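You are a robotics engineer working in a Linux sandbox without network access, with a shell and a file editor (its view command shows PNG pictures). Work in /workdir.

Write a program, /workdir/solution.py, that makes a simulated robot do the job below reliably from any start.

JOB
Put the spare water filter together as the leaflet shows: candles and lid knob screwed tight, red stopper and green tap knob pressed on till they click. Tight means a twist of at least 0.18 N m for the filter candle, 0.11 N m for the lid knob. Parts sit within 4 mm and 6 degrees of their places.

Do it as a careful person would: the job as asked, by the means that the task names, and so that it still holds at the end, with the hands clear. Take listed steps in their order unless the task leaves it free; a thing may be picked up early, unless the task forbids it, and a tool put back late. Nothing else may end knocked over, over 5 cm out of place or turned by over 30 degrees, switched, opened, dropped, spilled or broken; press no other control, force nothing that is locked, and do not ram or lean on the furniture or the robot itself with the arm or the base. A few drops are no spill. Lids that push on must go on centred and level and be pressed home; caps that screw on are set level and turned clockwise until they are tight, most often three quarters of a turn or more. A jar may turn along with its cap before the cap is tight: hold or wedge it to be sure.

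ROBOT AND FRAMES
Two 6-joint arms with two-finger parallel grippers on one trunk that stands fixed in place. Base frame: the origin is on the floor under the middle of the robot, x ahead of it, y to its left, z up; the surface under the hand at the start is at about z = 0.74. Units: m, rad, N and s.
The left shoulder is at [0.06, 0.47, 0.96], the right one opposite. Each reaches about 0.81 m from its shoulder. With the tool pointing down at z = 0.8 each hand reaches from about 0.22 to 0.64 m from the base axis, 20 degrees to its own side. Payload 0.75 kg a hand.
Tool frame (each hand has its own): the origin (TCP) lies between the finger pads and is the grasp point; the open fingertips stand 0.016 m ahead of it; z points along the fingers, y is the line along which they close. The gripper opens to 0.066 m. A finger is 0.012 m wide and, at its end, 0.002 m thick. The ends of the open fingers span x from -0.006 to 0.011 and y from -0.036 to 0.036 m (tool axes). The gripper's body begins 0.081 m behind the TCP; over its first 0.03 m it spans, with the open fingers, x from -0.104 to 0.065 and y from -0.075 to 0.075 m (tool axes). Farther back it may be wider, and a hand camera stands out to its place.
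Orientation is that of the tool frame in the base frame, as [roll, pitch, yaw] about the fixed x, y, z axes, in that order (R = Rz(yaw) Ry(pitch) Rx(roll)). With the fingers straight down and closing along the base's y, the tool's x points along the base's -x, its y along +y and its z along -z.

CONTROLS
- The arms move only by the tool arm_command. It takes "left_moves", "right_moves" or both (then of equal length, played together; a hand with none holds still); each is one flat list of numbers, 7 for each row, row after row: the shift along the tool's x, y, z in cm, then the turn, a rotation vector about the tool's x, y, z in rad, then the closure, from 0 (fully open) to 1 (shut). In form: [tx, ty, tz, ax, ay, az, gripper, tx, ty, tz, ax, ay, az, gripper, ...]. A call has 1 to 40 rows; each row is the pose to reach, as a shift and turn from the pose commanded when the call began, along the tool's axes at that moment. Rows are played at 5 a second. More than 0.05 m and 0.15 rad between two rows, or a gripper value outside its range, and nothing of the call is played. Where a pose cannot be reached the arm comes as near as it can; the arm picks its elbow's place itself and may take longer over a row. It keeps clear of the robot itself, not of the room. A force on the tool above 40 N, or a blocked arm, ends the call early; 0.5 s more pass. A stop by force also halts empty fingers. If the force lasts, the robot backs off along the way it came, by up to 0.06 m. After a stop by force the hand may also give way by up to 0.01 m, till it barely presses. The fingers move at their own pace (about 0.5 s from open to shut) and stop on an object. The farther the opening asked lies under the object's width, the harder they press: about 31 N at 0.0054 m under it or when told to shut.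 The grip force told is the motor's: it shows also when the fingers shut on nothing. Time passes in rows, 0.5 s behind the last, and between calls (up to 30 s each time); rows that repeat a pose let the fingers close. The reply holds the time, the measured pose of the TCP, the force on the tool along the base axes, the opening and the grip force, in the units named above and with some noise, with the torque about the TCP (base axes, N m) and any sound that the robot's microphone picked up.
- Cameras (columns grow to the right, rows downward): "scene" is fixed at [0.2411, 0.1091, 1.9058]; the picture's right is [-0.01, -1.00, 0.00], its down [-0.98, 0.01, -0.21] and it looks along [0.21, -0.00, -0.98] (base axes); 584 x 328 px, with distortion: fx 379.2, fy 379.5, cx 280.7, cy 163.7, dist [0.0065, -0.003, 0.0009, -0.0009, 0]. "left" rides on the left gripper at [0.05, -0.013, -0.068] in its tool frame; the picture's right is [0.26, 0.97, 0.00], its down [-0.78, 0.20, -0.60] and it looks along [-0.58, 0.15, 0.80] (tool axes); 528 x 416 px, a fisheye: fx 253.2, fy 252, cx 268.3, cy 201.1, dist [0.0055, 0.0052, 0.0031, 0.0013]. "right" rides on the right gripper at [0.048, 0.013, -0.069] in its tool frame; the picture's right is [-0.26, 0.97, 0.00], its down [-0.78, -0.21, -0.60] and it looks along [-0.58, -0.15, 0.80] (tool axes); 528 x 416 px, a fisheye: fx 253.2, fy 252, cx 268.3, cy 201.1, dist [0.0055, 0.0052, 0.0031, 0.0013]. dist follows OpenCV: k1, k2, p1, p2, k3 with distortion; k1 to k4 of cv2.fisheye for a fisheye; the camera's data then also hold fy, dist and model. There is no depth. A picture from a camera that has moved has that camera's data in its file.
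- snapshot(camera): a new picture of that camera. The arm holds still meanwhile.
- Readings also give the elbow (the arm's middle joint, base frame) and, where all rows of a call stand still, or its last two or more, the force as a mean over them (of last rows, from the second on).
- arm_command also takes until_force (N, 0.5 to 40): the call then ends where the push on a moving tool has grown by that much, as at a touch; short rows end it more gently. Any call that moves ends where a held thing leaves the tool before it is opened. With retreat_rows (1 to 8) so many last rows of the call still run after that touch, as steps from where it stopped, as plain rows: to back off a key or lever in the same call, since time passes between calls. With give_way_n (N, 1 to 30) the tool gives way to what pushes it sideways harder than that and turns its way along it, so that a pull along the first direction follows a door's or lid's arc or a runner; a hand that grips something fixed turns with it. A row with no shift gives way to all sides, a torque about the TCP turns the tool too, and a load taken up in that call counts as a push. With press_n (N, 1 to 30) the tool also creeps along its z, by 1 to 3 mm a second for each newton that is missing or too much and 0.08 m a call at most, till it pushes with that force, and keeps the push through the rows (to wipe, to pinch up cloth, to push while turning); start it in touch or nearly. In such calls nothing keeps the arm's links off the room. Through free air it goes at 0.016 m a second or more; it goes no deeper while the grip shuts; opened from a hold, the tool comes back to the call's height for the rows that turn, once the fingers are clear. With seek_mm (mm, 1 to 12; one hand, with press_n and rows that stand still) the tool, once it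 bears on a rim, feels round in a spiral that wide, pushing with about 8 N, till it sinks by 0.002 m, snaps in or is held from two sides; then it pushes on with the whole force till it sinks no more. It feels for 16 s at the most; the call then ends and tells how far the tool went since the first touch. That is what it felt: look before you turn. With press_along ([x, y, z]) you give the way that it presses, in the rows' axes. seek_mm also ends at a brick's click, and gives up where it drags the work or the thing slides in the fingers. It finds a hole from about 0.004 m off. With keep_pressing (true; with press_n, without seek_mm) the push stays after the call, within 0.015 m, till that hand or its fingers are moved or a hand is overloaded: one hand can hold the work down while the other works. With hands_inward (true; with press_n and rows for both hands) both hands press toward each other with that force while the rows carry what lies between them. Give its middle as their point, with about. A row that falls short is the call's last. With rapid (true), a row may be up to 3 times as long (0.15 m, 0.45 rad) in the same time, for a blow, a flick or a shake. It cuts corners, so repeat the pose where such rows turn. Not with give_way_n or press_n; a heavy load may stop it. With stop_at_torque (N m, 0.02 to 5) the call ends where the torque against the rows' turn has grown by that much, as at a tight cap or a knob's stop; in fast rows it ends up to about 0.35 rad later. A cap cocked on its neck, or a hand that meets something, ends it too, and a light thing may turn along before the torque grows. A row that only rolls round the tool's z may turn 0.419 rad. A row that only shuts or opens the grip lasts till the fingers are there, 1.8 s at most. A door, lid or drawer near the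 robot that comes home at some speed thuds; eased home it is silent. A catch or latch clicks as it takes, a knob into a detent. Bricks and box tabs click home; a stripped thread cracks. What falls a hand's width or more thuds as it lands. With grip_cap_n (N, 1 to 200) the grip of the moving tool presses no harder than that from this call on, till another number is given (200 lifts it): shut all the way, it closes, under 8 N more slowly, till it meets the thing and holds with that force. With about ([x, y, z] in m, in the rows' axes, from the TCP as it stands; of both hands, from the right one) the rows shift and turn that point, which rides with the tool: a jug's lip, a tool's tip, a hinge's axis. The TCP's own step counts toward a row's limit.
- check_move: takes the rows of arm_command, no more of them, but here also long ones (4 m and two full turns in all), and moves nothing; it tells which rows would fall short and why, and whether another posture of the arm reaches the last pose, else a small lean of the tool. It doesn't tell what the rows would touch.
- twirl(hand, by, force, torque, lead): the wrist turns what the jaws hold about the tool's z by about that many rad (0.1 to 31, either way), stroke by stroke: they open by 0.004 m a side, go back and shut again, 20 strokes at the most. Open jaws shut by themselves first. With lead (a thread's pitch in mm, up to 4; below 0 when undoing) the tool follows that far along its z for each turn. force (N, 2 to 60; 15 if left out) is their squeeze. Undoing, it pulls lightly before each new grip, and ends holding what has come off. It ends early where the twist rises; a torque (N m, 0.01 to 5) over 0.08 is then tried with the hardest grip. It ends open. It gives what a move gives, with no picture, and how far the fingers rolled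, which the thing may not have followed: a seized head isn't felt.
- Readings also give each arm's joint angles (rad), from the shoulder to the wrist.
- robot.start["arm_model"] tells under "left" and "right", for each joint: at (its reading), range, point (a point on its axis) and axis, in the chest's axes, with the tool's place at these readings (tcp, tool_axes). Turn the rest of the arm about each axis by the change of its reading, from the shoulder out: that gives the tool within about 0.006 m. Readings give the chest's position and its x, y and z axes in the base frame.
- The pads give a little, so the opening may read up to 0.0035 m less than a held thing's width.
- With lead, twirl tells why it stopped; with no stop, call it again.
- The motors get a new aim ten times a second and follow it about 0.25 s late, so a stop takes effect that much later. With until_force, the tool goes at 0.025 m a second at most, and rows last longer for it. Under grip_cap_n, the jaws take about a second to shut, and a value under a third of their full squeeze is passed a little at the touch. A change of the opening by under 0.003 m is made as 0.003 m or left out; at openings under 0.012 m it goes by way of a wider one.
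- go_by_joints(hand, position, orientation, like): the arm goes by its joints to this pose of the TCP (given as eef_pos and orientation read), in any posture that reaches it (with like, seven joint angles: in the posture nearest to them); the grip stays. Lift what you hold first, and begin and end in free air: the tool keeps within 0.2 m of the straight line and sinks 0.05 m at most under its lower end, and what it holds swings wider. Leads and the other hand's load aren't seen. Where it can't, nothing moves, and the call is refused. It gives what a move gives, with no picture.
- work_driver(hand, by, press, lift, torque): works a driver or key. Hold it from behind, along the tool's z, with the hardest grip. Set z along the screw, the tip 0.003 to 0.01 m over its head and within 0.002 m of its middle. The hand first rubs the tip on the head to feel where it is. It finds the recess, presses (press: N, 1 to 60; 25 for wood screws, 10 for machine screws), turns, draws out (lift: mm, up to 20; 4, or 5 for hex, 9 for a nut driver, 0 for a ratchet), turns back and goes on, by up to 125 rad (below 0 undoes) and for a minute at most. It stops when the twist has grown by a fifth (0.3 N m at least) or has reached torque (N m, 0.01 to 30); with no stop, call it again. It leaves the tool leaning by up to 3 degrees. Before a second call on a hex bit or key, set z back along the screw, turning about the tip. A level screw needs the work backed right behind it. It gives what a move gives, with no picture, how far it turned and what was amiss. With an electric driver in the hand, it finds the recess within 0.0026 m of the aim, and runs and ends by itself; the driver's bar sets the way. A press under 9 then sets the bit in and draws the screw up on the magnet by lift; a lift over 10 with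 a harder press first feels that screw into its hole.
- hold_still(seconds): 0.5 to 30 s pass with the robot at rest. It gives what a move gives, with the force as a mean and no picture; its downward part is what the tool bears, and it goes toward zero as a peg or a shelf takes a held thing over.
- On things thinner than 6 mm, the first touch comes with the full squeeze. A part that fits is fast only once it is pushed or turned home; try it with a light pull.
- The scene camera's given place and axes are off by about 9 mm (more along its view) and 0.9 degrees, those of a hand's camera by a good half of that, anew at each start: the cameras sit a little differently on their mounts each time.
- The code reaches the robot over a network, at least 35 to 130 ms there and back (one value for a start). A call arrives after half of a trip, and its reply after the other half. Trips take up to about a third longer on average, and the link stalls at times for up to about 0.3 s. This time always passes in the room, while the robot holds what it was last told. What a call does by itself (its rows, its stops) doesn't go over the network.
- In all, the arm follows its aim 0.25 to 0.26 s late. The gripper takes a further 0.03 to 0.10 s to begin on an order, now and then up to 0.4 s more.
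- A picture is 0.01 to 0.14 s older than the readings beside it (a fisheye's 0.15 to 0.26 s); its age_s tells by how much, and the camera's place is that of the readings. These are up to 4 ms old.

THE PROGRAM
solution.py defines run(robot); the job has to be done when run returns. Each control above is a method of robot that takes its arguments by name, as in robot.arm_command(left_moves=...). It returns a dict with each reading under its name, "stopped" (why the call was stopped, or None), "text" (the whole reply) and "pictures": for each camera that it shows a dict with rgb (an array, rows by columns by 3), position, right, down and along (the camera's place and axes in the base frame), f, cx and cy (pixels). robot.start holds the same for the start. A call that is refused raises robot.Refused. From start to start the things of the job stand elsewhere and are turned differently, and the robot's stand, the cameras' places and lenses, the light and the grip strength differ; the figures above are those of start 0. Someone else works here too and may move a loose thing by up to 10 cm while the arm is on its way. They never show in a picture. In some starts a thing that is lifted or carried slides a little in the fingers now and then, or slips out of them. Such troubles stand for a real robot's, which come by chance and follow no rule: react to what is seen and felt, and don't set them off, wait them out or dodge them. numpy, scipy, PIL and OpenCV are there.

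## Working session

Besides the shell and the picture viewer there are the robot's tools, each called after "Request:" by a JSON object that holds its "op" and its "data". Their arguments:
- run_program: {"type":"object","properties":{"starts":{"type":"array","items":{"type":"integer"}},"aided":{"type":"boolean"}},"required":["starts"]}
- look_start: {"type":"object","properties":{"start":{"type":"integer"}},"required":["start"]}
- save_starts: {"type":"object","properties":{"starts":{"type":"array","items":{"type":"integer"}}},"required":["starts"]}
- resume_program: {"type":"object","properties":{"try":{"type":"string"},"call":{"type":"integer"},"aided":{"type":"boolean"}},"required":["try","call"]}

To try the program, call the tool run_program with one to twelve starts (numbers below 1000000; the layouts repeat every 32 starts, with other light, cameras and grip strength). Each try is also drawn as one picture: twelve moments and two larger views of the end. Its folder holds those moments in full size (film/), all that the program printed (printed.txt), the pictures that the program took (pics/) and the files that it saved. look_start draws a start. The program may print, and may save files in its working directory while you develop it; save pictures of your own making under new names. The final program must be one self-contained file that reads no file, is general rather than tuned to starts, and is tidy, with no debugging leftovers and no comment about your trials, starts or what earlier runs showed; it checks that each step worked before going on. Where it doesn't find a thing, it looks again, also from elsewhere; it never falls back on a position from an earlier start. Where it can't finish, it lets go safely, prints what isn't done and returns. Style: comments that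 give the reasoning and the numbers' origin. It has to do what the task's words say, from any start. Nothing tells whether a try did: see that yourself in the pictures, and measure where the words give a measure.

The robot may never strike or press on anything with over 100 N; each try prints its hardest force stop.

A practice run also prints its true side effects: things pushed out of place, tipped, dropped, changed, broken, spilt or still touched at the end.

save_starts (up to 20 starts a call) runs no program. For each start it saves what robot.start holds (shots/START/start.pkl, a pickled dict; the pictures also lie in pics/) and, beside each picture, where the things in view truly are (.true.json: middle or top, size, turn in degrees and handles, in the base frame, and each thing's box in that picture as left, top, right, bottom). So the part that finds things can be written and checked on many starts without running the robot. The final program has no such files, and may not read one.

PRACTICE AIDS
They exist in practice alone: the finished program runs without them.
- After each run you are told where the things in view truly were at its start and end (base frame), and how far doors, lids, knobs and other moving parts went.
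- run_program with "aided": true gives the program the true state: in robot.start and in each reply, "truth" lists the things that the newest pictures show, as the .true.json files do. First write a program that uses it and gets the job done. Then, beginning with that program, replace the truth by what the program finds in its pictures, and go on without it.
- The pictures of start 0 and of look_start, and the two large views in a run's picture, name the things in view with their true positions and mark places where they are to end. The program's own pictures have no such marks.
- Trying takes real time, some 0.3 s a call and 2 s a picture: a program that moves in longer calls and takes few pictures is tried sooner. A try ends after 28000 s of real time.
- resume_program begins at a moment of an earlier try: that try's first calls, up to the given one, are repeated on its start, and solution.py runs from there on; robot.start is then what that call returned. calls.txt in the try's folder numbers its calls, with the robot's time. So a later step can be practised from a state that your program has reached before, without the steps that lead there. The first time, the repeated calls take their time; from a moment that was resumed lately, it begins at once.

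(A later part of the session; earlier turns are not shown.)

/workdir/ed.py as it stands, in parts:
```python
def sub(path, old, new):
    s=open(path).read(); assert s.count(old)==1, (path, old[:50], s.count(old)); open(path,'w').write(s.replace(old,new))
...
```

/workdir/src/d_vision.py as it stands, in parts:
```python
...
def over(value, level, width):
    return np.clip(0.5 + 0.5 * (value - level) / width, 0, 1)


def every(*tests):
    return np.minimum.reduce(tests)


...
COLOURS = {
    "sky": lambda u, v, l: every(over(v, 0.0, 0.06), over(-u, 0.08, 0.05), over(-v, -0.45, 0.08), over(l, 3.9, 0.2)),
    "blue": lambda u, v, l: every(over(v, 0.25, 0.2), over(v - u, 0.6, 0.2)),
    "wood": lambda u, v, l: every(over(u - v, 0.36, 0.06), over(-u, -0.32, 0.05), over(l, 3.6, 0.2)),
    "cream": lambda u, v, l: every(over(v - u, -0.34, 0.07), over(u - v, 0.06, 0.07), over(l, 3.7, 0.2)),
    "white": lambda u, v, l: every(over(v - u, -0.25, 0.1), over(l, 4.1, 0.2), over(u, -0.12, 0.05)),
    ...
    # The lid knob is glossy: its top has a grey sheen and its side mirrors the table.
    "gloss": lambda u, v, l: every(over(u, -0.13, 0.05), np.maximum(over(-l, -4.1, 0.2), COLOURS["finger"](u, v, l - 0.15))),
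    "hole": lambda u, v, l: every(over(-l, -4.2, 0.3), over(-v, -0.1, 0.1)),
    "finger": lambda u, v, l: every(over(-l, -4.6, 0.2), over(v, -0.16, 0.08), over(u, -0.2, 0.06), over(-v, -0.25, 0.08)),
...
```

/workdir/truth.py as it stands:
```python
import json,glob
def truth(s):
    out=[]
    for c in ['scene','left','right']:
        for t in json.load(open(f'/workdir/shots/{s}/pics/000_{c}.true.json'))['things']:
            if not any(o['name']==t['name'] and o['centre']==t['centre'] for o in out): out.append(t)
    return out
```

```bash
cd /workdir && cat src/f_hands.py
```

```text
# ----------------------------------------------------------------------------
# Looking, taking and setting down
# ----------------------------------------------------------------------------

# Tool places (x, y, z), yaws and leans from which the right hand's camera sees its half of the table from all sides; the
# left hand takes the mirror image. They differ in every joint, which is what shows the joints' offsets.
SURVEY = [(0.24, -0.50, 0.99, -0.2, 0.0), (0.46, -0.56, 0.96, 1.5, 0.0), (0.50, -0.38, 0.98, -0.5, -0.1),
          (0.42, -0.30, 0.96, 0.9, 0.45), (0.30, -0.28, 1.08, 0.5, -0.25), (0.20, -0.22, 0.98, 0.0, 0.1),
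          (0.27, -0.06, 0.98, 1.0, 0.0), (0.43, -0.10, 0.98, -1.2, -0.1), (0.44, -0.13, 0.97, 2.5, -0.2)]
SEEN = 0.22  # the least score of match() that shows a thing to be there
# Freedoms for adjust(): a thing that was seen before, one seen a moment ago, one that may sit askew on its seat, and one
# in the hand, which the pads centre and square up.
NEARBY = np.array([2 * MM, 2 * MM, 1.5 * MM, 0.01, 0.01, 0.05])
JUST_SEEN = np.array([0.7 * MM, 0.7 * MM, 0.7 * MM, 0.003, 0.003, 0.01])
ASKEW = np.array([3 * MM, 3 * MM, 3 * MM, 0.04, 0.04, 0.1])
IN_HAND = np.array([1.5 * MM, 0.7 * MM, 1 * MM, 0.007, 0.01, 0.01])
SLID = np.array([4 * MM, 0.7 * MM, 4 * MM, 0.01, 0.15, 0.02])
# Where a hole is felt for, from where it is seen. The holes leave about 1 mm of play all round.
PECKS = np.vstack([np.zeros(3), 1.6 * MM * circle(6), 3 * MM * circle(10)])
# The push while screwing (N). With a friction of 0.35 at the chamber's radius it keeps the chamber or the lid from
# turning along up to 0.4 N m, twice the twist asked for.
PUSH = 16


def upright(T):
    return shift(*T[:3, 3]) @ spin("z", np.arctan2(T[1, 0], T[0, 0]))


class Hands(Planner):
    def __init__(self, robot):
        self.link = Link(robot)
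        super().__init__([Arm(self.link, side) for side in ("left", "right")])

    # Moving

    def travel(self, arm, T):
        """Take the tool to T, with the other arm out of the way."""
        for other in self.arms:
            if other is not arm:
                self.park(other)
        self.go(arm, T)
        arm.settle(T, 2 * MM)

    def park(self, arm):
        if abs(arm.q - PARK).max() > 0.1:
            self.go(arm, arm.fk(PARK))

    def go(self, arm, T):
        for line, speed in zip(self.route(arm, T), (0.025, 0.04, 0.02)):
            stopped = len(line) and arm.follow(arm.lead(line), speed)
            if stopped:
                raise Mishap(f"the {arm.side} arm was stopped: {stopped}")

    def lower(self, arm, T, near=5 * MM, force=6):
        """Go down to T, or till something bears with that force. Returns how far above T the tool stays.

        Friction sets the robot's own gentle stops off in free air, so from `near` on the arm goes in steps of 1.3 mm,
        each of which adds 8 N at most."""
        point = np.zeros(3) if arm.held is None else arm.held.T[:3, 3]
        goal = apply(T, point)

        def height():
            return apply(arm.tool, point)[2] - goal[2]

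        if height() > near + 2 * MM and arm.glide(shift(z=near) @ T, until_force=15):
            return height()
        free = arm.load
        for _ in range(int(height() / MM) + 6):
            before = height()
            if before < 0.6 * MM or arm.sink(point, goal, min(before, 1.3 * MM)):
                break
            if arm.load - free > force and before - height() < 0.6 * MM:
                break
        return height()

    def above(self, arm, T, height):
        """T raised by that height, or by as much of it as the arm reaches."""
        raised = shift(z=np.linspace(height, 0, 6)) @ T
        return raised[np.argmax(np.isfinite(arm.strain(arm.ik(raised))))]

    # Looking

    def look(self, arm):
        arm.play(arm.aim[None])  # the picture is older than the readings, so the arm has to be at rest before it
        return View(arm, self.link.call("snapshot", camera=arm.side)["pictures"][arm.side])

    def views_of(self, place, count, distance=0.13, arms=None):
        views = []
        for _ in range(count):
            choice = self.viewpoint(place, distance, arms, views)
            if choice:
                self.travel(*choice)
                choice[0].grip(FULL_OPENING)
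                views.append(self.look(choice[0]))
        return views

    def look_round(self):
        places = [np.array([x, y, TABLE + 0.03]) for y in (0.45, 0.25, 0.08, -0.08, -0.25, -0.45) for x in (0.32, 0.56)]
        return [view for place in places for view in self.views_of(place, 1, 0.18)]

    def survey(self):
        views = []
        for arm in self.arms:
            arm.follow([PARK])
        for arm in self.arms:
            for x, y, z, yaw, lean in SURVEY:
                arm.follow([arm.ik(shift(x, y * arm.sign, z) @ spin("z", yaw * arm.sign) @ spin("y", np.pi - lean))])
                views.append(self.look(arm))
            arm.follow([arm.ik(shift(0.35, -0.3 * arm.sign, 1.05) @ spin("y", np.pi)), PARK])
        self.world, missing, self.table = first_sight(views, self.arms)
        if missing:
            missing = share_out(self.look_round(), missing, self.world, self.table > 5 * MM)
        for kind in missing:
            if kind is not LEAFLET:
                raise Trouble(f"the {kind.name} is not to be found")

    def sighted(self, thing, views, freedom=NEARBY, span=10 * MM, least=SEEN):
        """Refit a thing near where it is believed to be. If it does not show there, the belief is left as it was."""
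        before, best = thing.T, (-1, thing.T)
        for reach in (0, span)[:1 + (span > 0)]:
            thing.T = before
            match(views, thing, self.world, reach, span / 4 + MM)
            adjust(views, {thing: freedom}, self.world, (16, 10, 5, 3, 2)[thing.arm is None:])
            score = match(views, thing, self.world)
            if score > best[0] + 0.1:
                best = (score, thing.T)
        thing.score = best[0]
        thing.T = best[1] if thing.score > least else before
        return thing.score > least

    def confirm(self, thing, views, freedom=NEARBY, span=10 * MM):
        if not self.sighted(thing, views, freedom, span):
            self.find_again(thing)
            raise Mishap(f"the {thing.name} was not where it had been")

    def orient(self, thing):
        """See how the crock or the chamber is turned; the chamber's sockets show from well above it only."""
        views = self.views_of(apply(thing.T, [0, 0, 0.12 if thing.kind is CROCK else 0.01]), 2, 0.13 if thing.kind is CROCK else 0.2)
        self.confirm(thing, views, ON_TABLE, 0.03)
        find_turn(views, thing, self.world)

    def find_again(self, thing):
        """Look for a thing that is not where it was believed to be: near there first, then over the whole table."""
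        last = thing.middle * [1, 1, 0] + TABLE * UP
        views = self.views_of(apply(thing.T, thing.kind.middle) + thing.kind.height / 2 * UP, 3, 0.17)
        group = [other for other in self.world if other.root is thing.root]
        if len(group) > 1:
            # Things that sit on each other are moved together, so the whole group is tried at all places nearby.
            before = thing.root.T
            twin = Thing(thing.kind, thing.T)
            match(views, twin, [other for other in self.world if other not in group], 0.11, 5 * MM)
            thing.root.T = twin.T @ inv(thing.T) @ before
            if self.sighted(thing, views):
                return
            thing.root.T = before
        others = [other for other in self.world if other is not thing]
        if (share_out(views, [thing.kind], others, (self.table > 5 * MM) & (norm(CELLS - last) < 0.2))
                and share_out(self.look_round(), [thing.kind], others, self.table > 5 * MM)):
            raise Trouble(f"the {thing.name} is not to be found")
        thing.put(others[-1].T)
        thing.marks, thing.fitted = thing.kind.marks, False

    # Taking and setting down

    def grasp(self, move):
        """Close the fingers on a thing, after a look at it from 5 cm over the grasp."""
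        arm, thing, hold = move.arm, move.thing, move.hold
        self.travel(arm, self.above(arm, move.tool, 0.05))
        arm.grip(hold.opening)
        self.confirm(thing, [self.look(arm)])
        arm.settle(self.above(arm, move.tool, 0.02))
        if self.lower(arm, move.tool) > 3 * MM:
            raise Mishap(f"the hand met something on its way to the {thing.name}")
        arm.relax()
        self.close_on(arm, thing, hold)

    def close_on(self, arm, thing, hold):
        arm.grip(hold.squeeze)
        if not -6 * MM < arm.width - hold.width < 4 * MM:
            arm.grip(hold.opening)
            raise Mishap(f"the fingers did not close on the {thing.name}")
        arm.grip_width = arm.width

    def take(self, move):
        """Grasp a thing, lift it and see how it lies in the hand."""
        arm, thing = move.arm, move.thing
        self.grasp(move)
        # What hangs to one side of the pads may pivot between them; what hangs straight below them keeps its tilt.
        freedom = IN_HAND * ([1, 1, 1, 3, 5, 3] if thing.lies or thing.kind.reach > 0.07 else 1)
        held = inv(arm.tool) @ thing.T
        # The pads bring the place that they hold to the middle between them.
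        thing.put(shift(y=-apply(held, move.grasp[:3, 3])[1]) @ held, arm=arm)
        arm.held, thing.hold = thing, move.hold
        arm.glide(self.above(arm, arm.tool, 0.03), 0.01)
        view = self.look(arm)
        self.check_hold(arm)
        self.sighted(thing, [view], freedom, span=0, least=0.05)

    def check_hold(self, arm):
        if arm.emptied:
            raise Mishap(f"the {arm.held.name} slipped out of the fingers")

    def look_for_slide(self, arm):
        """Look at the held thing again. It shows worse against the dark inside of the filter than against the table, so
        the belief changes only for a pose that fits clearly better."""
        thing, view = arm.held, self.look(arm)
        self.check_hold(arm)
        self.sighted(thing, [view], SLID, span=0, least=max(match([view], thing, self.world) + 0.1, 0.35))
        return view

    def let_go(self, arm, seat):
        thing = arm.held
        arm.relax()
        thing.put(arm.tool @ thing.T)
        arm.held = None
        self.back_off(arm)
        # A seat centres the thing; on the table it stays where the hand left it.
        astray = np.zeros(2) if seat.carrier else (thing.middle - apply(seat.T, thing.kind.middle))[:2]
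        thing.put(shift(*astray) @ seat.T, seat.carrier)

    def back_off(self, arm):
        """Open the fingers as far as leaves them the most room, and rise off what they held."""
        way = self.column(arm, arm.tool)[:2]
        openings = np.minimum(arm.width + np.arange(8, 25, 2) * MM, FULL_OPENING)
        room = [gaps(apply(arm.fk(way), finger_points(opening)), self.standing()).min()
                for opening in openings]
        arm.grip(openings[np.argmax(room)])
        arm.glide(arm.fk(way[-1]), 0.008)

    def hover(self, arm, seat, depth):
        """Carry the held thing to a place over a seat that takes it `depth` deep, and look at both from clear above the
        carrier. Returns the seat as turned to suit the hand."""
        thing, carrier = arm.held, seat.carrier
        turned = self.seating_turn(arm, seat)
        if turned is None:
            raise Mishap(f"the {thing.name} lies awkwardly in the hand")
        height = max(depth, carrier.kind.height - seat.offset[2, 3] if carrier else 0) + 0.015
        self.travel(arm, self.above(arm, turned.T @ inv(thing.T), height))
        view = self.look_for_slide(arm)
        if carrier and not self.sighted(carrier, [view], JUST_SEEN, span=0, least=0.12) and carrier.in_sight > 50:
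            raise Mishap(f"the {carrier.name} is not where it was")
        return turned

    def feel_in(self, arm, seat, depth):
        """Lower the held thing into a seat whose rim would keep it `depth` too high. Where it lands on the rim, it is
        lifted and tried a little to the side; dragging it over the rim would turn it in the fingers.

        The camera tells the thing's height to about 2 mm. So a shallow drop may show only against a try that stayed
        higher, and then the lowest try is made again."""
        thing = arm.held
        pecks, tries = list(PECKS), []
        while pecks and len(tries) < 20:
            offset = pecks.pop(0)
            goal = shift(*offset) @ seat.T
            T = goal @ inv(thing.T)
            arm.settle(shift(z=depth + 4 * MM) @ T)
            arm.trim(thing.T[:3, 3], goal[:3, 3])
            height = self.lower(arm, shift(z=-5 * MM) @ T, depth + 9 * MM) - 5 * MM
            self.check_hold(arm)
            if height < -4.3 * MM:
                raise Mishap(f"nothing is under the {thing.name}")
            tries.append((height, offset))
            lowest, best = min(tries, key=lambda pair: pair[0])
            inside = np.clip(max(pair[0] for pair in tries) - 2.2 * MM, depth - 3 * MM, depth - MM)
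            if height < inside:
                return
            if lowest < inside and len(tries) % 2 == 0:
                pecks.insert(0, best)
            arm.relax()
            arm.glide(shift(z=6 * MM) @ arm.tool)
        raise Mishap(f"the {thing.name} does not go in")

    def set_down(self, arm, place):
        thing = arm.held
        thing.rested.append(apply(place.T, thing.kind.middle))
        depth = thing.kind.stud if place.carrier else 0
        place = self.hover(arm, place, depth)
        if place.carrier:
            self.feel_in(arm, place, depth)
        elif self.lower(arm, shift(z=-3 * MM) @ place.T @ inv(thing.T), 8 * MM, 4) > 9 * MM:
            raise Mishap(f"something is under the {thing.name}")
        self.let_go(arm, place)

    def free_hands(self):
        """After a mishap: lift the hands off the work, put down what they hold and look for what they have lost."""
        for arm in self.arms:
            thing = arm.held
            if thing:
                arm.relax()
                arm.glide(self.above(arm, arm.tool, 0.025), 0.008)
            elif abs(arm.q - PARK).max() > 0.1:
                arm.relax()
                self.back_off(arm)
            if thing and arm.emptied:
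                thing.put(shift(*arm.tool[:2, 3], TABLE) @ thing.kind.rests[0])
                arm.held = None
                self.find_again(thing)
            elif thing:
                self.look_for_slide(arm)
                self.set_down(arm, self.place_aside(arm))

    # Fastening

    def press(self, arm, most):
        """Press the held thing straight down, 2 N harder each time, till it snaps in."""
        start, lead, heard = arm.tool, arm.aim - arm.q, len(self.link.sounds)
        for force in np.arange(2, 1.5 * most, 2):
            sunk = start[2, 3] - arm.tool[2, 3]
            if "snap" in self.link.sounds[heard:] or arm.load > most or sunk > 6 * MM:
                break
            arm.nudge(arm.ik(shift(z=-sunk) @ start) + lead + arm.spring(force))
        if "snap" not in self.link.sounds[heard:]:
            raise Mishap(f"the {arm.held.name} did not click")

    def turning(self, arm, centre, angles):
        """Aims that turn the held part on by these angles, clockwise about the upright through centre, and push it down."""
        part = arm.tool @ arm.held.T
        lag = arm.sign * (arm.aim - arm.q)[5]
        parts = shift(*(centre - part[:3, 3])[:2]) @ upright(part) @ spin("z", -lag - np.asarray(angles))
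        return arm.ik(parts @ inv(arm.held.T)) + arm.spring(PUSH)

    def regrip(self, arm, centre):
        """Wind the wrist back. The fingers open by 3 mm a side only, since the chamber's rim is near."""
        thing = arm.held
        arm.relax()
        part = shift(*centre[:2], (arm.tool @ thing.T)[2, 3])
        arm.grip(thing.hold.width + 6 * MM)
        arm.follow([np.r_[arm.aim[:5], -2.6 * arm.sign]])
        arm.trim(np.zeros(3), centre)
        self.close_on(arm, thing, thing.hold)
        thing.T = inv(arm.tool) @ part

    def tighten(self, arm, centre, tight):
        """Go on turning in steps of 0.05 rad till the twist, read at rest, passes `tight`. False if it stays low."""
        twists = []
        while arm.sign * arm.q[5] < 2.85 and (len(twists) < 4 or max(twists[-2:]) > 0.09):
            arm.nudge(self.turning(arm, centre, 0.05), 5)
            twists.append(arm.twist)
            if twists[-1] > tight:
                return True
        return False

    def screw(self, arm, tight):
        """Turn the held part down its thread till it takes the twist `tight`. Returns how far it was turned.

        It runs free at about 0.03 N m, and at the end the twist rises by 1.2 N m a rad. The robot's stop comes about
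        0.15 rad late and does not tell the peak, so it only says when to go on in steps."""
        centre, turned = (arm.tool @ arm.held.T)[:3, 3], 0.0
        while turned < 40:
            arm.nudge(self.turning(arm, centre, 0))
            first = arm.sign * arm.q[5]
            while arm.sign * arm.q[5] < 2.3:
                count = min(14, int((2.55 - arm.sign * arm.q[5]) / 0.11))
                stopped = arm.play(self.turning(arm, centre, 0.11 * np.arange(1, count + 1)), free=False, stop_at_torque=0.14)
                self.check_hold(arm)
                if (stopped or arm.twist > 0.1) and self.tighten(arm, centre, tight):
                    return turned + arm.sign * arm.q[5] - first
            turned += arm.sign * arm.q[5] - first
            self.regrip(arm, centre)
        raise Trouble(f"the {arm.held.name} does not get tight")
```

```bash
cd /workdir && cat src/g_job.py; cat exp/devjob.py exp/full.py exp/dev.py; cat lib.py ed.py
```

```text
# ----------------------------------------------------------------------------
# The job
# ----------------------------------------------------------------------------

class Job(Hands):
    site = None

    def one(self, kind):
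        return self.things(kind)[0]

    def loose(self, kind):
        """The thing of this kind that is to be fitted next: the nearest to the right arm, as that clears the way."""
        return min((thing for thing in self.things(kind) if not thing.fitted),
                   key=lambda thing: norm(thing.middle - SHOULDER["right"]))

    def carry_out(self, move, seat=None):
        """Make a move; one that leads to `seat` ends with the thing in the hand. The seat's carrier is looked at first,
        and by the same arm, so that this arm's errors cancel."""
        target = move.target
        if target.carrier:
            self.confirm(target.carrier, self.views_of(target.T[:3, 3] + 0.015 * UP, 2, 0.13, [move.arm]))
        self.take(move)
        if target is not seat:
            self.set_down(move.arm, target)

    def insert(self, thing, seat, depth):
        """Bring a thing to its seat and feel it in (see feel_in). Returns the arm that still holds it, and the seat."""
        for _ in range(8):
            self.carry_out(self.next_move(thing, seat), seat)
            if thing.arm:
                seat = self.hover(thing.arm, seat, depth)
                self.feel_in(thing.arm, seat, depth)
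                return thing.arm, seat
        raise Mishap(f"the {thing.name} cannot be brought to its place")

    def misfit(self, thing, seat):
        """The pose of a thing in its seat's frame, from two looks at it and its carrier."""
        views = self.views_of(apply(thing.T, thing.kind.height * UP), 2)
        self.sighted(seat.carrier, views, JUST_SEEN, span=0)
        self.confirm(thing, views, ASKEW)
        return inv(seat.T) @ thing.T

    def lay_on(self, thing, seat, depth):
        """Fit a part that only rests on its carrier. Caught on the rim, one side of it would stay 8 mm high or more."""
        self.let_go(*self.insert(thing, seat, depth))
        error = self.misfit(thing, seat)
        if norm(error[:2, 3]) > 3.5 * MM or error[2, 3] > 3.5 * MM or angle_between(error[:3, 2], UP) * thing.kind.reach > 3 * MM:
            raise Mishap(f"the {thing.name} sits askew")
        thing.fitted = True

    def snap_on(self, thing, seat, depth, most):
        arm, seat = self.insert(thing, seat, depth)
        self.press(arm, most)
        self.let_go(arm, seat)
        thing.fitted = thing.fast = True

    def screw_on(self, thing, seat, depth, tight):
        arm, seat = self.insert(thing, seat, depth)
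        self.screw(arm, tight)
        self.let_go(arm, seat)
        thing.fitted = thing.fast = True

    # The steps

    def place_crock(self):
        """The crock stands too far out for a hand to point down over it, and is too heavy to lift: it is drawn nearer.
        While its rim is free, this also brings it back if somebody has moved it."""
        crock = self.one(CROCK)
        if crock.marks is CROCK.marks:
            self.orient(crock)
        if self.site is None:
            self.site = self.choose_site(crock)
        for _ in range(20):
            if norm((crock.T[:3, 3] - self.site)[:2]) < (0.025 if crock.fitted else 0.012):
                crock.fitted = True
                return
            hindrances = self.in_the_way(crock, self.site)
            if hindrances:
                thing, takers, allowed = hindrances[0]
                self.carry_out(self.next_move(thing, takers=takers, keep_clear=allowed))
            else:
                self.drag(crock)
        raise Mishap("the crock does not come to the building site")

    def drag(self, crock):
        move, leg = self.drag_leg(crock, self.site)
        arm = move.arm
        self.grasp(move)
        start, held = arm.tool, inv(arm.tool) @ crock.T
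        # The drag of 10 N makes the waist trail by 3 cm, so each stage is aimed ahead by what the last one trailed.
        for share in np.r_[np.linspace(0, 1, int(norm(leg) / 0.04) + 2)[1:], 1]:
            if arm.follow([arm.ik(shift(*leg * share) @ start) + arm.aim - arm.q], 0.01, free=False):
                break
        arm.relax()
        crock.T = upright(shift(z=TABLE - (arm.tool @ held)[2, 3]) @ arm.tool @ held)
        self.back_off(arm)
        self.orient(crock)

    def fit_tap_knob(self):
        self.place_crock()
        # It clicks at about 16 N; from 22 N on, a push on the tap tips the crock.
        self.snap_on(self.loose(TAP_KNOB), Seat(self.one(CROCK), PEG), 7 * MM, most=20)

    def fit_cartridge(self):
        self.place_crock()
        self.lay_on(self.loose(CARTRIDGE), Seat(self.one(CROCK), shift(z=0.022)), 13 * MM)

    def fit_collar(self):
        self.place_crock()
        collar = self.loose(COLLAR)
        self.lay_on(collar, Seat(self.one(CROCK), shift(z=0.112)), 8 * MM)
        collar.offset = shift(*collar.offset[:3, 3])  # it is round, so it can hand the crock's turn on to the chamber

    def fit_chamber(self):
        chamber = self.loose(CHAMBER)
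        if chamber.marks is CHAMBER.marks:
            self.orient(chamber)
        self.lay_on(chamber, Seat(self.one(COLLAR), shift(z=0.0097), keyed=True), 10 * MM)

    def fit_stopper(self):
        # It clicks at about 21 N.
        self.snap_on(self.loose(STOPPER), Seat(self.one(CHAMBER), STOPPER_HOLE @ shift(z=0.0038)), 6 * MM, most=28)

    def fit_seal(self, socket):
        seal = self.loose(SEAL)
        arm, seat = self.insert(seal, Seat(self.one(CHAMBER), socket @ shift(z=0.003)), 7.5 * MM)
        self.let_go(arm, seat)
        seal.fitted = True

    def fit_candle(self, socket):
        self.screw_on(self.loose(CANDLE), Seat(self.one(CHAMBER), socket @ shift(z=0.004)), 9 * MM, 0.27)

    def fit_lid(self):
        self.lay_on(self.loose(LID), Seat(self.one(CHAMBER), shift(z=0.087)), 8 * MM)

    def fit_lid_knob(self):
        self.screw_on(self.loose(LID_KNOB), Seat(self.one(LID), shift(z=0.034)), 10 * MM, 0.2)

    def steps(self):
        """The leaflet's steps, in its order."""
        return [("find the parts", self.survey), ("place the crock", self.place_crock),
                ("press the tap knob on", self.fit_tap_knob), ("put the cartridge in", self.fit_cartridge),
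                ("put the collar on", self.fit_collar), ("put the upper chamber on", self.fit_chamber),
                ("press the stopper in", self.fit_stopper),
                ("put the first seal on", lambda: self.fit_seal(SOCKETS[0])),
                ("put the second seal on", lambda: self.fit_seal(SOCKETS[1])),
                ("screw the first candle in", lambda: self.fit_candle(SOCKETS[0])),
                ("screw the second candle in", lambda: self.fit_candle(SOCKETS[1])),
                ("put the lid on", self.fit_lid), ("screw the lid knob on", self.fit_lid_knob),
                ("take the hands away", lambda: [self.park(arm) for arm in self.arms])]

    def persist(self, step):
        """Do a step; after a mishap, free the hands and begin it anew."""
        for attempt in range(6):
            try:
                if attempt:
                    self.free_hands()
                return step()
            except Mishap as mishap:
                print(f"{mishap}; trying again")
        raise Trouble("it went wrong too often")


# ---- dev wrapper: logging and checkpoints
import os, time, traceback
KINDS = {k.name: k for k in (CROCK, CHAMBER, LID, COLLAR, CARTRIDGE, SEAL, TAP_KNOB, LID_KNOB, STOPPER, CANDLE, HOLDER, LEAFLET)}
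ALL_HOLDS = [h for k in HOLDS for h in [HOLDS[k]] + PINCHES.get(k, [])]
def state_of(job):
    W = job.world
    return dict(arms=[{k: v for k, v in a.__dict__.items() if k not in ('link', 'held')} for a in job.arms], calls=CALLS[0],
                things=[(t.name, {k: v for k, v in t.__dict__.items() if k not in ('kind', 'arm', 'marks', 'carrier', 'hold')}, t.arm and t.arm.side, len(t.marks) > len(t.kind.marks),
                         t.carrier and W.index(t.carrier), t.hold and ALL_HOLDS.index(t.hold)) for t in W],
                rest={k: v for k, v in job.__dict__.items() if k in ('table', 'site')})
def restore(job, s):
    for a, d in zip(job.arms, s['arms']): a.__dict__.update(d); a.held = None; a.aim = a.aim - a.__dict__.pop('sag', 0)
    job.world = []; job.__dict__.update(s['rest'])
    for n, d, side, keyed, carrier, hold in s['things']:
        t = Thing(KINDS[n], np.eye(4)); t.__dict__.update(d); job.world.append(t); t.hold = None if hold is None else ALL_HOLDS[hold]
        if keyed: t.marks = t.kind.marks + t.kind.keys
        if side: t.arm = [a for a in job.arms if a.side == side][0]; t.arm.held = t
    for t, e in zip(job.world, s['things']): t.carrier = None if e[4] is None else job.world[e[4]]
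# ---- end of shared part
LOG = open('log.txt', 'w'); CALLS = [0]; T0 = time.time(); SPENT = [0.0]
def log(*a): print(f'[{CALLS[0]}]', *a, file=LOG, flush=True)
def print_(*a): log('MISHAP', *a)
_print = print
def print(*a, **k): (_print if k else print_)(*a, **k)
_call = Link.call; LAST = {}
def call(self, control, **k):
    t = time.time(); r = _call(self, control, **k); CALLS[0] += 1; SPENT[0] += time.time() - t
    if r.get('stopped') or control == 'arm_command' and extra(r): log('   >>', control, {a: b for a, b in k.items() if 'moves' not in a}, re.sub('; the commanded pose.*|the force on the tool changed by as much as was asked', '', extra(r)))
    if 'truth' in r:
        now = {}
        for e in r['truth']: now.setdefault(e['name'], []).append(np.array(e['centre']))
        hands = np.array([r.get(s + '_eef_pos', self.reply[s + '_eef_pos']) for s in ('left', 'right')])
        for n, ps in now.items():
            if n in LAST and len(LAST[n]) == len(ps):
                for p in ps:
                    o = min(LAST[n], key=lambda o: norm(o - p))
                    if norm(o - p) > 0.008 and norm(hands - p).min() > 0.13 and LAST.get('#' + n) == CALLS[0] - 1: log('   MOVED', n, o, p, 'hands', norm(hands - p).round(2))
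            LAST[n] = ps; LAST['#' + n] = CALLS[0]
    job = JOB[0]
    for arm in job.arms if job and 'truth' in r and 'left_eef_pos' in r else ():
        t = arm.held; ts = truth_of(t.kind, r['truth']) if t else []
        if ts:
            e = min(ts, key=lambda e: norm(arm.tool[:3, 3] - e['centre'])); p = apply(inv(arm.tool), e['centre'] + GAUGE); o = HELD.get(arm.side)
            if o and o[0] is t and norm(o[1] - p) > 3 * MM and arm.closure > 1 - t.hold.width / FULL_OPENING and 'stop_at_torque' not in k: log('   SLID', t.name, ((p - o[1]) / MM).round(1), 'tilt', o[2], e['tilt'], f'w {arm.width / MM:.1f} z {arm.tool[2, 3]:.3f} F {arm.load:.0f}', control, len(k.get(arm.side + '_moves', [])) // 7)
            HELD[arm.side] = (t, p, e['tilt'])
        elif not t: HELD[arm.side] = None
    return r
JOB = [None]; HELD = {}; GAUGE = np.zeros(3)
Link.call = call
def gauge(job):
    tt = job.link.reply.get('truth', [])
    d = [t.middle - min((e['centre'] for e in truth_of(t.kind, tt)), key=lambda c: norm(t.middle - c)) for t in job.world if t.kind not in (CROCK, LEAFLET) and truth_of(t.kind, tt)]
    if d and not GAUGE.any(): GAUGE[:2] = np.median(d, 0)[:2]; log('GAUGE', GAUGE)
def checkpoint(job, name):
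    gauge(job)
    pickle.dump(state_of(job), open(f'ck_{name}.pkl', 'wb')); log('CHECKPOINT', name, f't={job.link.reply["time"]:.0f} real={time.time() - T0:.0f} in calls={SPENT[0]:.0f} cpu={time.process_time():.0f} mem={__import__("resource").getrusage(0).ru_maxrss // 1024}')
def resume(job, path):
    s = pickle.load(open('/workdir/runs/' + path, 'rb')); restore(job, s); CALLS[0] = s['calls']
def where(job, thing):
    T = thing.T if thing.arm is None else thing.arm.tool @ thing.T
    T = shift(*-GAUGE) @ T
    return miss(thing, job.link.reply['truth'], T) if 'truth' in job.link.reply else thing.name
_look = Hands.look
def look(self, arm):
    v = _look(self, arm)
    pickle.dump((arm.side, v.lens, arm.width, state_of(self), self.link.reply.get('truth')), open(f'view_{CALLS[0]:04d}.pkl', 'wb')); v.n = CALLS[0]
    return v
Hands.look = look
_sighted = Hands.sighted
def sighted(self, thing, views, *a, **k):
    before = thing.T; r = _sighted(self, thing, views, *a, **k); d = inv(before) @ thing.T
    log(f'  saw {"held " if thing.arm else ""}{where(self, thing)} score {thing.score:.2f} n {thing.in_sight:.0f} moved {norm(thing.middle - apply(before, thing.kind.middle)) / MM:.1f}/{norm(untwist(d)[3:]) / DEG:.1f}')
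    return r
Hands.sighted = sighted
def traced(name, show=lambda self, r, *a, **k: ''):
    f = getattr(Job, name)
    def g(self, *a, **k):
        r = f(self, *a, **k); log(f' {name} {show(self, r, *a, **k)}'); return r
    setattr(Job, name, g)
def rel(job, thing, carrier):
    """true place of thing's middle in the carrier's true frame, mm"""
    if 'truth' not in job.link.reply: return ''
    tt = job.link.reply['truth']; T = thing.T if thing.arm is None else thing.arm.tool @ thing.T; m = apply(T, thing.kind.middle)
    a = truth_of(thing.kind, tt); c = truth_of(carrier.kind, tt)
    if not a or not c: return 'no truth'
    a = min(a, key=lambda t: norm(m - t['centre'])); C = from_truth(c[0]).T
    return f"{thing.name} in {carrier.name}: {' '.join('%.1f' % v for v in apply(inv(C), a['centre']) / MM)} tilt {a['tilt']} yaw {a['yaw']:.0f}/{c[0]['yaw']:.0f}"
def stack(job):
    tt = job.link.reply.get('truth', []); c = truth_of(CROCK, tt)
    if not c: return 'no crock in truth'
    C = from_truth(c[0]).T; C[2, 3] = TABLE
    return f"STACK {(C[:2, 3] / MM).round(0)} {c[0]['yaw']} t{c[0]['tilt']} " + ' '.join(f"| {t['name'].split()[-1]} {' '.join('%.0f' % v for v in apply(inv(C), t['centre']) / MM)}" + (f" y{wrap((t['yaw'] - c[0]['yaw']) * DEG) / DEG:.0f}" if 'chamber' in t['name'] else '') + (f" t{t['tilt']}" if t['tilt'] else '')
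        for t in tt if t['name'] in NAMES and t is not c[0] and norm((t['centre'] - C[:3, 3])[:2]) < 0.125 and t['centre'][2] > 0.775)
traced('next_move', lambda s, m, *a, **k: f'{m.thing.name} {m.arm.side} {"" if m.hold is HOLDS[m.thing.kind] else "pinch "}lean {lean_of(m.tool) / DEG:.0f} cost {m.cost:.1f} from {m.thing.middle[:2].round(3)} -> {m.target.carrier and m.target.carrier.name} {m.target.T[:3, 3].round(3)}')
traced('grasp', lambda s, r, m: f'{m.thing.name} width {m.arm.width / MM:.1f} tool miss {((m.arm.tool[:3, 3] - m.tool[:3, 3]) / MM).round(1)}')
SEAT = [None]
_hover = Job.hover
def hover(self, arm, seat, depth):
    SEAT[0] = seat; return _hover(self, arm, seat, depth)
Job.hover = hover
traced('lower', lambda s, r, arm, *a, **k: f'{r / MM:.1f} F {arm.load:.0f}' + (f' held {where(s, arm.held)} | {rel(s, arm.held, SEAT[0].carrier) if SEAT[0] and SEAT[0].carrier else ""}' if arm.held else ''))
_let_go = Job.let_go
def let_go(self, arm, seat):
    t = arm.held; _let_go(self, arm, seat); log(' let_go', where(self, t), rel(self, t, seat.carrier) if seat.carrier else '')
Job.let_go = let_go
traced('press', lambda s, r, arm, most: f'F {arm.load:.0f}')
traced('drag_leg', lambda s, r, *a: f'{r[0].arm.side} {r[1]}')
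traced('misfit', lambda s, e, t, seat: f'{t.name} {(e[:3, 3] / MM).round(1)} tilt {angle_between(e[:3, 2], UP) / DEG:.1f} yaw {np.arctan2(e[1, 0], e[0, 0]) / DEG:.1f} | {rel(s, t, seat.carrier)}')
traced('find_again', lambda s, r, t: where(s, t))
traced('screw', lambda s, r, *a: f'{r}')
_turning = Job.turning
def turning(self, arm, centre, angles, *a, **k):
    part = arm.tool @ arm.held.T
    log(f'    turn q5 {arm.q[5]:.2f} twist {arm.twist:.3f} F {np.round(arm.reading("wrist_force")).astype(int)} off {((part[:3, 3] - centre) / MM).round(1)} w {arm.width / MM:.1f} | {rel(self, arm.held, SEAT[0].carrier)}')
    return _turning(self, arm, centre, angles, *a, **k)
Job.turning = turning
def begin(robot):
    """A job, resumed from the checkpoint of /workdir/exp/resume.txt (lines: run/ck) whose time fits, else fresh."""
    job = JOB[0] = Job(robot); job.stage = 0
    if robot.start['time'] > 1:
        S = [(p, pickle.load(open('/workdir/runs/' + p, 'rb'))) for p in open('/workdir/exp/resume.txt').read().split()]
        p = min(S, key=lambda e: sum(abs(d['aim'] - a.q).sum() for d, a in zip(e[1]['arms'], job.arms)))[0]
        resume(job, p); log('resumed', p); job.stage = int(p.split('ck_')[1][:-4]) + 1
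    return job
def whole(robot, last=99):
    job = begin(robot)
    try:
        for k, (name, step) in list(enumerate(job.steps()))[job.stage:last + 1]:
            log('STEP', name); job.persist(step); log(stack(job)); checkpoint(job, k)
        log('DONE')
    except Exception: log('FAILED', traceback.format_exc())
    return job
def run(robot): whole(robot)


# ---- development helpers
import pickle
np.set_printoptions(precision=4, suppress=True, linewidth=170)
CAL = {8: {'right': ([0.3, 0, 0.3, -1.5, 2.1, -0.1], [8.5, 0.8, 1.5, -2.2, -0.2, 1.5]), 'left': ([0.9, -0.1, 0.2, -3.2, -1.3, 1.9], [-1.9, -1.8, 0.6, 1.2, 3.7, -3.6])}}
def set_cal(arm, s):
    o, b = CAL[s][arm.side]; arm.offsets = np.radians(o); arm.base = shift(*arm.shoulder) @ twist(np.array(b) * MM) @ shift(*-arm.shoulder)
def down(p, yaw=0., tilt=0.): return shift(*p) @ spin('z', yaw) @ spin('y', np.pi - tilt)
def tr(link, name): return [t for t in link.reply['truth'] if t['name'] == name]
def brief(link, name): return [(t['centre'], t['yaw'], t['tilt']) for t in tr(link, name)]
def extra(reply):
    return ' | '.join(l for l in reply['text'].split('\n') if not re.match(r'(left_|right_|chest|time|truth|right joints|left joints)', l))[:400]
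NAMES = {'water filter leaflet': 'LEAFLET', 'filter crock': 'CROCK', 'upper chamber': 'CHAMBER', 'filter lid': 'LID', 'filter collar': 'COLLAR', 'mineral cartridge': 'CARTRIDGE', 'candle seal': 'SEAL', 'tap knob': 'TAP_KNOB', 'lid knob': 'LID_KNOB', 'blanking stopper': 'STOPPER', 'filter candle': 'CANDLE', 'candle holder': 'HOLDER'}
def truth_of(kind, truth): return [t for t in truth if t['name'] in NAMES and globals()[NAMES[t['name']]] is kind]
def miss(thing, truth, T=None):
    T = thing.T if T is None else T; m = apply(T, thing.kind.middle if thing.kind is not CROCK else [0, -0.026, 0.06]); ts = truth_of(thing.kind, truth)
    if not ts: return f'{thing.name}: no truth'
    t = min(ts, key=lambda t: norm(m - t['centre'])); s = f"{thing.name} {' '.join('%.1f' % v for v in (m - t['centre']) / MM)}"
    if thing.kind in (CROCK, CHAMBER, HOLDER, LEAFLET): s += f" yaw {wrap(np.arctan2(T[1,0], T[0,0]) - t['yaw'] * DEG) / DEG:.1f}"
    if t['tilt'] or T[2, 2] < 0.9995: s += f" tilt {np.arccos(np.clip(T[2,2],-1,1)) / DEG:.0f}/{t['tilt']}"
    return s
def draw(view, world, S=2, reach=3):
    im = cv2.resize(view.lens['rgb'], None, fx=S, fy=S, interpolation=cv2.INTER_CUBIC)
    for st in [view.outline(t, world) for t in world if t.arm in (None, view.arm)] + [view.finger_outline()]:
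        for colour, P, N in st:
            off, _, sight, found = view.edges(colour, P, N, reach)
            for p, s, f in zip(view.project(P), sight, found & (abs(off) < 2)):
                if s: cv2.circle(im, tuple(np.round((p * S + (S - 1) / 2) * 8).astype(int)), 7, (0, 255, 0) if f else (255, 0, 255), -1, cv2.LINE_AA, 3)
    return im[::-1, ::-1]
def sheet(ims, cols, out='/workdir/v/a.png', f=1):
    while len(ims) % cols: ims = ims + [ims[0] * 0]
    W = np.vstack([np.hstack(ims[i:i + cols]) for i in range(0, len(ims), cols)])
    if f != 1: W = cv2.resize(W, None, fx=f, fy=f, interpolation=cv2.INTER_AREA)
    cv2.imwrite(out, W[..., ::-1])
def load_survey(run):
    start, log = pickle.load(open(f'/workdir/runs/{run}/log.pkl', 'rb'))
    class Rb: pass
    rb = Rb(); rb.start = start; link = Link(rb); arms = {h: Arm(link, h) for h in ('left', 'right')}
    return arms, [View(arms[h], p) for h, p, r in log], log[-1][2]['truth']
def load_old(run, arms=None):
    L = pickle.load(open(f'/workdir/runs/{run}/log.pkl', 'rb'))
    class Rb: pass
    rb = Rb(); rb.start = L[0][1]; link = Link(rb); arms = arms or {h: Arm(link, h) for h in ('left', 'right')}; views = []; r = rb.start
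    for e in L:
        if e[0] != 'snap': r = e[-1]
        elif e[1] in arms and r[e[1] + '_grip_width'] > 0.064:
            v = View(arms[e[1]], e[2]['pictures'][e[1]])
            if v.q[4] < 1.95: views.append(v)
    return arms, views, r['truth']
def rectify(view, T, half, res=0.25, gamma=1., tick=10, lines=()):
    a = np.arange(-half[0], half[0], res) + res / 2; b = -(np.arange(-half[1], half[1], res) + res / 2)
    P = np.stack(np.meshgrid(a, b, [0]), -1)[:, :, 0] * MM
    im = (255 * (sample(view.lens['rgb'], view.project(apply(inv(view.camera) @ T, P))) / 255.) ** gamma).astype(np.uint8).copy()
    px = lambda x, y: (int(round((x + half[0]) / res)), int(round((half[1] - y) / res)))
    for x in range(-int(half[0]) // tick * tick, int(half[0]) + 1, tick):
        for y in range(-int(half[1]) // tick * tick, int(half[1]) + 1, tick): cv2.circle(im, px(x, y), 3 if x == y == 0 else 1, (255, 255, 0), -1)
    for l in lines: cv2.polylines(im, [np.array([px(*p) for p in l])], False, (0, 255, 0), 1)
    return im
def from_truth(t):
    k = globals()[NAMES[t['name']]]; T = shift(t['centre'][0], t['centre'][1], t['foot_top_z'][0]) @ spin('z', t['yaw'] * DEG)
    return Thing(k, T @ shift(y=0.026) if k is CROCK else T)
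import glob
exec(''.join(open(f).read() for f in sorted(glob.glob('/workdir/src/*.py'))+['/workdir/exp/dev.py']))
import os
def load_view(run, n):
    """(view, job-like world, truth) of a dev picture"""
    side, lens, width, s, truth = pickle.load(open(f'/workdir/runs/{run}/view_{n:04d}.pkl', 'rb'))
    class Rb: pass
    rb = Rb(); rb.start = dict(pickle.load(open('/workdir/shots/0/start.pkl', 'rb'))); rb.start[side + '_grip_width'] = width
    job = Job(rb); restore(job, s); arm = [a for a in job.arms if a.side == side][0]
    return View(arm, lens), job, truth
_d = open('/workdir/exp/devjob.py').read()
KINDS = {k.name: k for k in (CROCK, CHAMBER, LID, COLLAR, CARTRIDGE, SEAL, TAP_KNOB, LID_KNOB, STOPPER, CANDLE, HOLDER, LEAFLET)}
exec(_d[_d.index('ALL_HOLDS ='):_d.index('# ---- end of shared')])
def load_ck(path):
    class Rb: pass
    rb = Rb(); rb.start = dict(pickle.load(open('/workdir/shots/0/start.pkl', 'rb'))); job = Job(rb); restore(job, pickle.load(open('/workdir/runs/' + path, 'rb')))
    return job
def survey_of(run):
    fs = sorted(glob.glob(f'/workdir/runs/{run}/view_*.pkl'))[:18]
    class Rb: pass
    rb = Rb(); rb.start = dict(pickle.load(open('/workdir/shots/0/start.pkl', 'rb'))); job = Job(rb); views = []; truth = {}
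    for f in fs:
        side, lens, width, s, tt = pickle.load(open(f, 'rb'))
        views.append(View([a for a in job.arms if a.side == side][0], lens))
    from truth import truth as T_
    return job, views, T_(int(run.split('start')[1]) % 32)
def sub(path, old, new):
    s=open(path).read(); assert s.count(old)==1, (path, old[:50], s.count(old)); open(path,'w').write(s.replace(old,new))
def between(path, a, b, new):
    s=open(path).read(); i=s.index(a); j=s.index(b,i+1) if b else len(s); open(path,'w').write(s[:i]+new+s[j:])
A,B,C,D,P,H,J=['/workdir/src/'+n+'.py' for n in ('a_geometry','b_arm','c_parts','d_vision','e_plan','f_hands','g_job')]
```

```bash
cd /workdir && ls -t /tmp/*.py exp/*.py | head -8; cat $(ls -t /tmp/*.py | head -1); cat exp/s3.py; cat pall.sh; cat exp/p1.py; ls runs
```

```text
/tmp/t.py
exp/devjob.py
/tmp/e.py
exp/peek.py
/tmp/m.py
exp/s3.py
exp/s2.py
exp/s1.py
exec(open('/workdir/lib.py').read())
ims=[]
for run,n in (('023_start10',1886),('023_start10',1897),('023_start10',1905),('023_start22',151),('023_start22',169)):
    v,job,tt=load_view(run,n); k=job.one(LID_KNOB); c=v.project(apply(v.seen_from(k),k.kind.middle)).astype(int)
    job.sighted(k,[v],NEARBY if k.arm is None else IN_HAND,0,0)
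    im=draw(v,[k],3)[::-1,::-1]; sl=np.s_[max(0,3*c[1]-190):,max(0,3*c[0]-190):]
    a=(255*(im[sl][:380,:380]/255.)**.55).astype(np.uint8); b=cv2.resize(v.like('gloss'),None,fx=3,fy=3)[sl][:380,:380]
    ims+=[np.vstack([a[::-1,::-1],np.dstack([b]*3)[::-1,::-1]])]
    P=apply(v.seen_from(k),np.array([[0,0,.022]])); eye=inv(v.seen_from(k))[:3,3]; e=unit(eye*[1,1,0]); s=np.cross(e,UP)
    for name,p in (('far top',-e*.013+UP*.02),('side',e*.0157+UP*.005),('side2',unit(e+s)*.0157+UP*.005),('shadow',e*.019),('table',e*.035)):
        x,y=v.project(apply(v.seen_from(k),p)).round().astype(int); print(n,name,[round(float(t[y-1:y+2,x-1:x+2].mean()),2) for t in v.tones(v.cast)],end='; ')
    print()
sheet(ims,5,f=.66)
import sys,time
exec(open('/workdir/lib.py').read())
for run in sys.argv[1:]:
    t0=time.time()
    if run.startswith('010'):
        arms,views,tt=load_survey(run); arms=list(arms.values())
        from truth import truth as T_
        tt=T_(int(run.split('start')[1])%32)
    else:
        job,views,tt=survey_of(run); arms=job.arms
    world,missing,table=first_sight(views,arms)
    R=[]
    for t in world:
        m=apply(t.T,t.kind.middle if t.kind is not CROCK else [0,-.026,.06]); ts=truth_of(t.kind,tt)
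        if ts: R.append((t,m,min((np.array(u['centre']) for u in ts),key=lambda c:norm(m-c))))
    d=np.array([m-c for t,m,c in R]); c=np.array([c for t,m,c in R]); c0=c-c.mean(0); d-=np.median(d,0)
    w=np.clip((c0[:,0]*d[:,1]-c0[:,1]*d[:,0]).sum()/(c0[:,:2]**2).sum(),-.02,.02); d-=w*np.c_[-c0[:,1],c0[:,0],0*c0[:,0]]; e=norm(d-np.median(d,0))/MM
    print(run,f'{time.time()-t0:.0f}s median {np.median(e):.1f}',[k.name for k in missing],[(r[0].name,round(x,1)) for r,x in zip(R,e) if x>2.5], miss([t for t in world if t.kind is CROCK][0],tt).split('yaw')[1],flush=True)
#!/bin/bash
cd /workdir; export OMP_NUM_THREADS=1 OPENBLAS_NUM_THREADS=1; (python3 exp/p1.py $(seq 0 2 31) > v/o1.txt &  python3 exp/p1.py $(seq 1 2 31) > v/o2.txt; wait); sort -n v/o1.txt v/o2.txt | sed 's/([0-9.,-]*)/T/g; s/site([^)]*)//; s/0>0//g' > v/o.txt
exec(open('lib.py').read()); import time,sys,os,traceback
from truth import truth
def fake(s):
    class Rb: pass
    rb=Rb(); rb.start=pickle.load(open(f'shots/{s}/start.pkl','rb')); link=Link(rb)
    class FA(Arm):
        q=property(lambda self:self._q if hasattr(self,'_q') else PARK); width=property(lambda self:getattr(self,'_w',0.066))
    P=Planner([FA(link,'left'),FA(link,'right')]); tt=truth(s)
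    for t in tt:
        if t['name'] not in NAMES: continue
        th=from_truth(t)
        if th.kind in (CANDLE,STOPPER):
            r=th.kind.rests[0]; th.T=shift(*t['centre'][:2],TABLE)@spin('z',t['yaw']*DEG+np.pi/2)@shift(*-apply(r,th.kind.middle)[:2])@r
        P.world.append(th)
    hx=P.things(HOLDER)[0].T[0,3]; edge=min([0.19,0.24,0.29],key=lambda e:abs(hx-0.13-e))
    if s in (9,23): edge={9:0.19,23:0.24}[s]
    hy=P.things(HOLDER)[0].T[1,3] if s!=23 else -0.385; P.table=np.maximum(np.minimum(CELLS[...,0]-edge,0.65-abs(CELLS[...,1]-hy-0.337)),0)
    return P
def go(P,arm,T,log):
    for o in P.arms:
        if o is not arm: o._q=PARK
    up,ac,dn=P.route(arm,T); arm._q=arm.ik(T)
    if len(ac)>1: log.append('via')
def carry_out(P,thing0,log,seat=None,**k):
    for n in range(7):
        m=P.next_move(thing0,seat,**k); thing=m.thing
        arm,tool,target,hold=m.arm,m.tool,m.target,m.hold; arm._w=hold.opening; thing.hold=hold
        go(P,arm,shift(z=0.05)@tool if np.isfinite(arm.strain(arm.ik(shift(z=0.05)@tool))) else shift(z=0.03)@tool,log); arm._q=arm.ik(tool); arm._w=hold.width
        thing.put(inv(tool)@thing.T,arm=arm); arm.held=thing
        t2=P.seating_turn(arm,target); T=t2.T@inv(thing.T); go(P,arm,shift(z=0.025)@T,log); arm._q=arm.ik(T)
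        thing.put(t2.T,target.carrier); arm.held=None; arm._w=hold.release; thing.fitted=target is seat; thing.rested.append(thing.middle)
        log.append(f"{thing.name[:5] if n==0 or thing is not thing0 else ''}{'*' if hold is not HOLDS[thing.kind] else ''}{arm.side[0].upper()}{lean_of(tool)/DEG:.0f}>{lean_of(T)/DEG:.0f}"+('' if target is seat else 'H' if target.carrier else '(%.2f,%.2f)'%tuple(thing.middle[:2]))+(f'c{m.cost:.0f}' if m.cost>15 else ''))
        if target is seat or seat is None: return
    raise Trouble('loop')
def whole(s):
    global P
    P=fake(s); log=[]; t0=time.time(); one=lambda k:P.things(k)[0]
    try:
        crock=one(CROCK); site=P.choose_site(crock); log.append('site(%.2f,%.2f|%.2f,%.2f)'%(*site[:2],*[norm((site-a.shoulder)[:2]) for a in P.arms])); room=P.swept(crock,site)
        for n in range(14):
            w=P.in_the_way(crock,site)
            if not w: break
            carry_out(P,w[0][0],log,takers=w[0][1],keep_clear=w[0][2])
        for n in range(4):
            if norm((crock.T[:3,3]-site)[:2])<0.005: break
            m,leg=P.drag_leg(crock,site); arm,tool=m.arm,m.tool; crock.T=shift(*leg)@crock.T; log.append(f'drag{arm.side[0]}{lean_of(tool)/DEG:.0f}:{norm(leg):.2f}')
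        ch=one(CHAMBER)
        for t,seat in [(one(TAP_KNOB),Seat(crock,PEG)),*[(t,Seat(crock,shift(z=.022))) for t in P.things(CARTRIDGE)],(one(COLLAR),Seat(crock,shift(z=.112))),(ch,Seat(crock,shift(z=.1217),True)),
            (one(STOPPER),Seat(ch,STOPPER_HOLE@shift(z=.0038))),*[(t,Seat(ch,k@shift(z=.003))) for t,k in zip(P.things(SEAL),SOCKETS)],*[(t,Seat(ch,k@shift(z=.004))) for t,k in zip(P.things(CANDLE),SOCKETS)],
            (one(LID),Seat(ch,shift(z=.087))),*[(t,Seat(one(LID),shift(z=.034))) for t in P.things(LID_KNOB)]]:
            carry_out(P,t,log,seat)
    except Exception as e: log.append(f'!!! {type(e).__name__} {e} '+traceback.format_exc().split('\n')[-4][-60:])
    print(s,f'{time.time()-t0:.0f}s',' '.join(log),flush=True)
for s in map(int,sys.argv[1:]): whole(s)
003_start3
004_start8
005_start8
006_start27
006_start4
006_start8
007_start8
008_start8
009_start8
010_start0
010_start10
010_start13
010_start17
010_start24
010_start29
010_start3
010_start6
010_start7
010_start8
011_start13
011_start3
012_start13
012_start3
013_start13
013_start3
014_start13
015_start13
016_start13
017_start0
017_start10
017_start13
017_start3
018_start11
018_start12
018_start3
018_start6
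019_start3
020_start3
021_start3
022_start14
022_start29
022_start3
022_start8
023_start0
023_start10
023_start12
023_start14
023_start17
023_start19
023_start22
023_start26
023_start29
023_start3
023_start5
023_start8
024_start22
025_start22
026_start22
027_start22
```

```bash
cd /workdir && cat > /tmp/e.py <<'E'
from ed import *
sub(D,'''    "gloss": lambda u, v, l: every(over(u, -0.13, 0.05), np.maximum(over(-l, -4.1, 0.2), COLOURS["finger"](u, v, l - 0.15))),
''','''    "gloss": lambda u, v, l: np.maximum(every(over(-l, -3.95, 0.2), over(-v, -0.3, 0.08), over(-u, -0.4, 0.1), over(u, -0.25, 0.06)),
                                        every(over(u, -0.13, 0.05), COLOURS["finger"](u, v, l - 0.1))),
''')
E
PYTHONPATH=. python3 /tmp/e.py && python3 /tmp/t.py >/dev/null; export OMP_NUM_THREADS=1 OPENBLAS_NUM_THREADS=1; (python3 exp/s3.py 010_start{0,3,7,8,10,13} > v/s1.txt & python3 exp/s3.py 010_start{17,24} 022_start{14,29,3,8} > v/s2.txt; wait); cat v/s1.txt v/s2.txt
```

```text
010_start0 21s median 1.2 [] [('candle', np.float64(3.0))]  1.0
010_start3 21s median 0.7 [] []  -0.1
010_start7 21s median 0.8 [] [('stopper', np.float64(6.5))]  0.5
010_start8 20s median 0.9 [] []  -0.4
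010_start10 19s median 1.1 [] []  0.0
010_start13 19s median 0.8 [] []  -0.5
010_start17 21s median 0.9 [] []  -0.6
010_start24 20s median 1.0 [] []  0.2
022_start14 20s median 1.1 [] []  0.5
022_start29 19s median 1.1 [] []  0.6
022_start3 20s median 0.7 [] []  0.0
022_start8 20s median 1.0 [] []  -0.4
```

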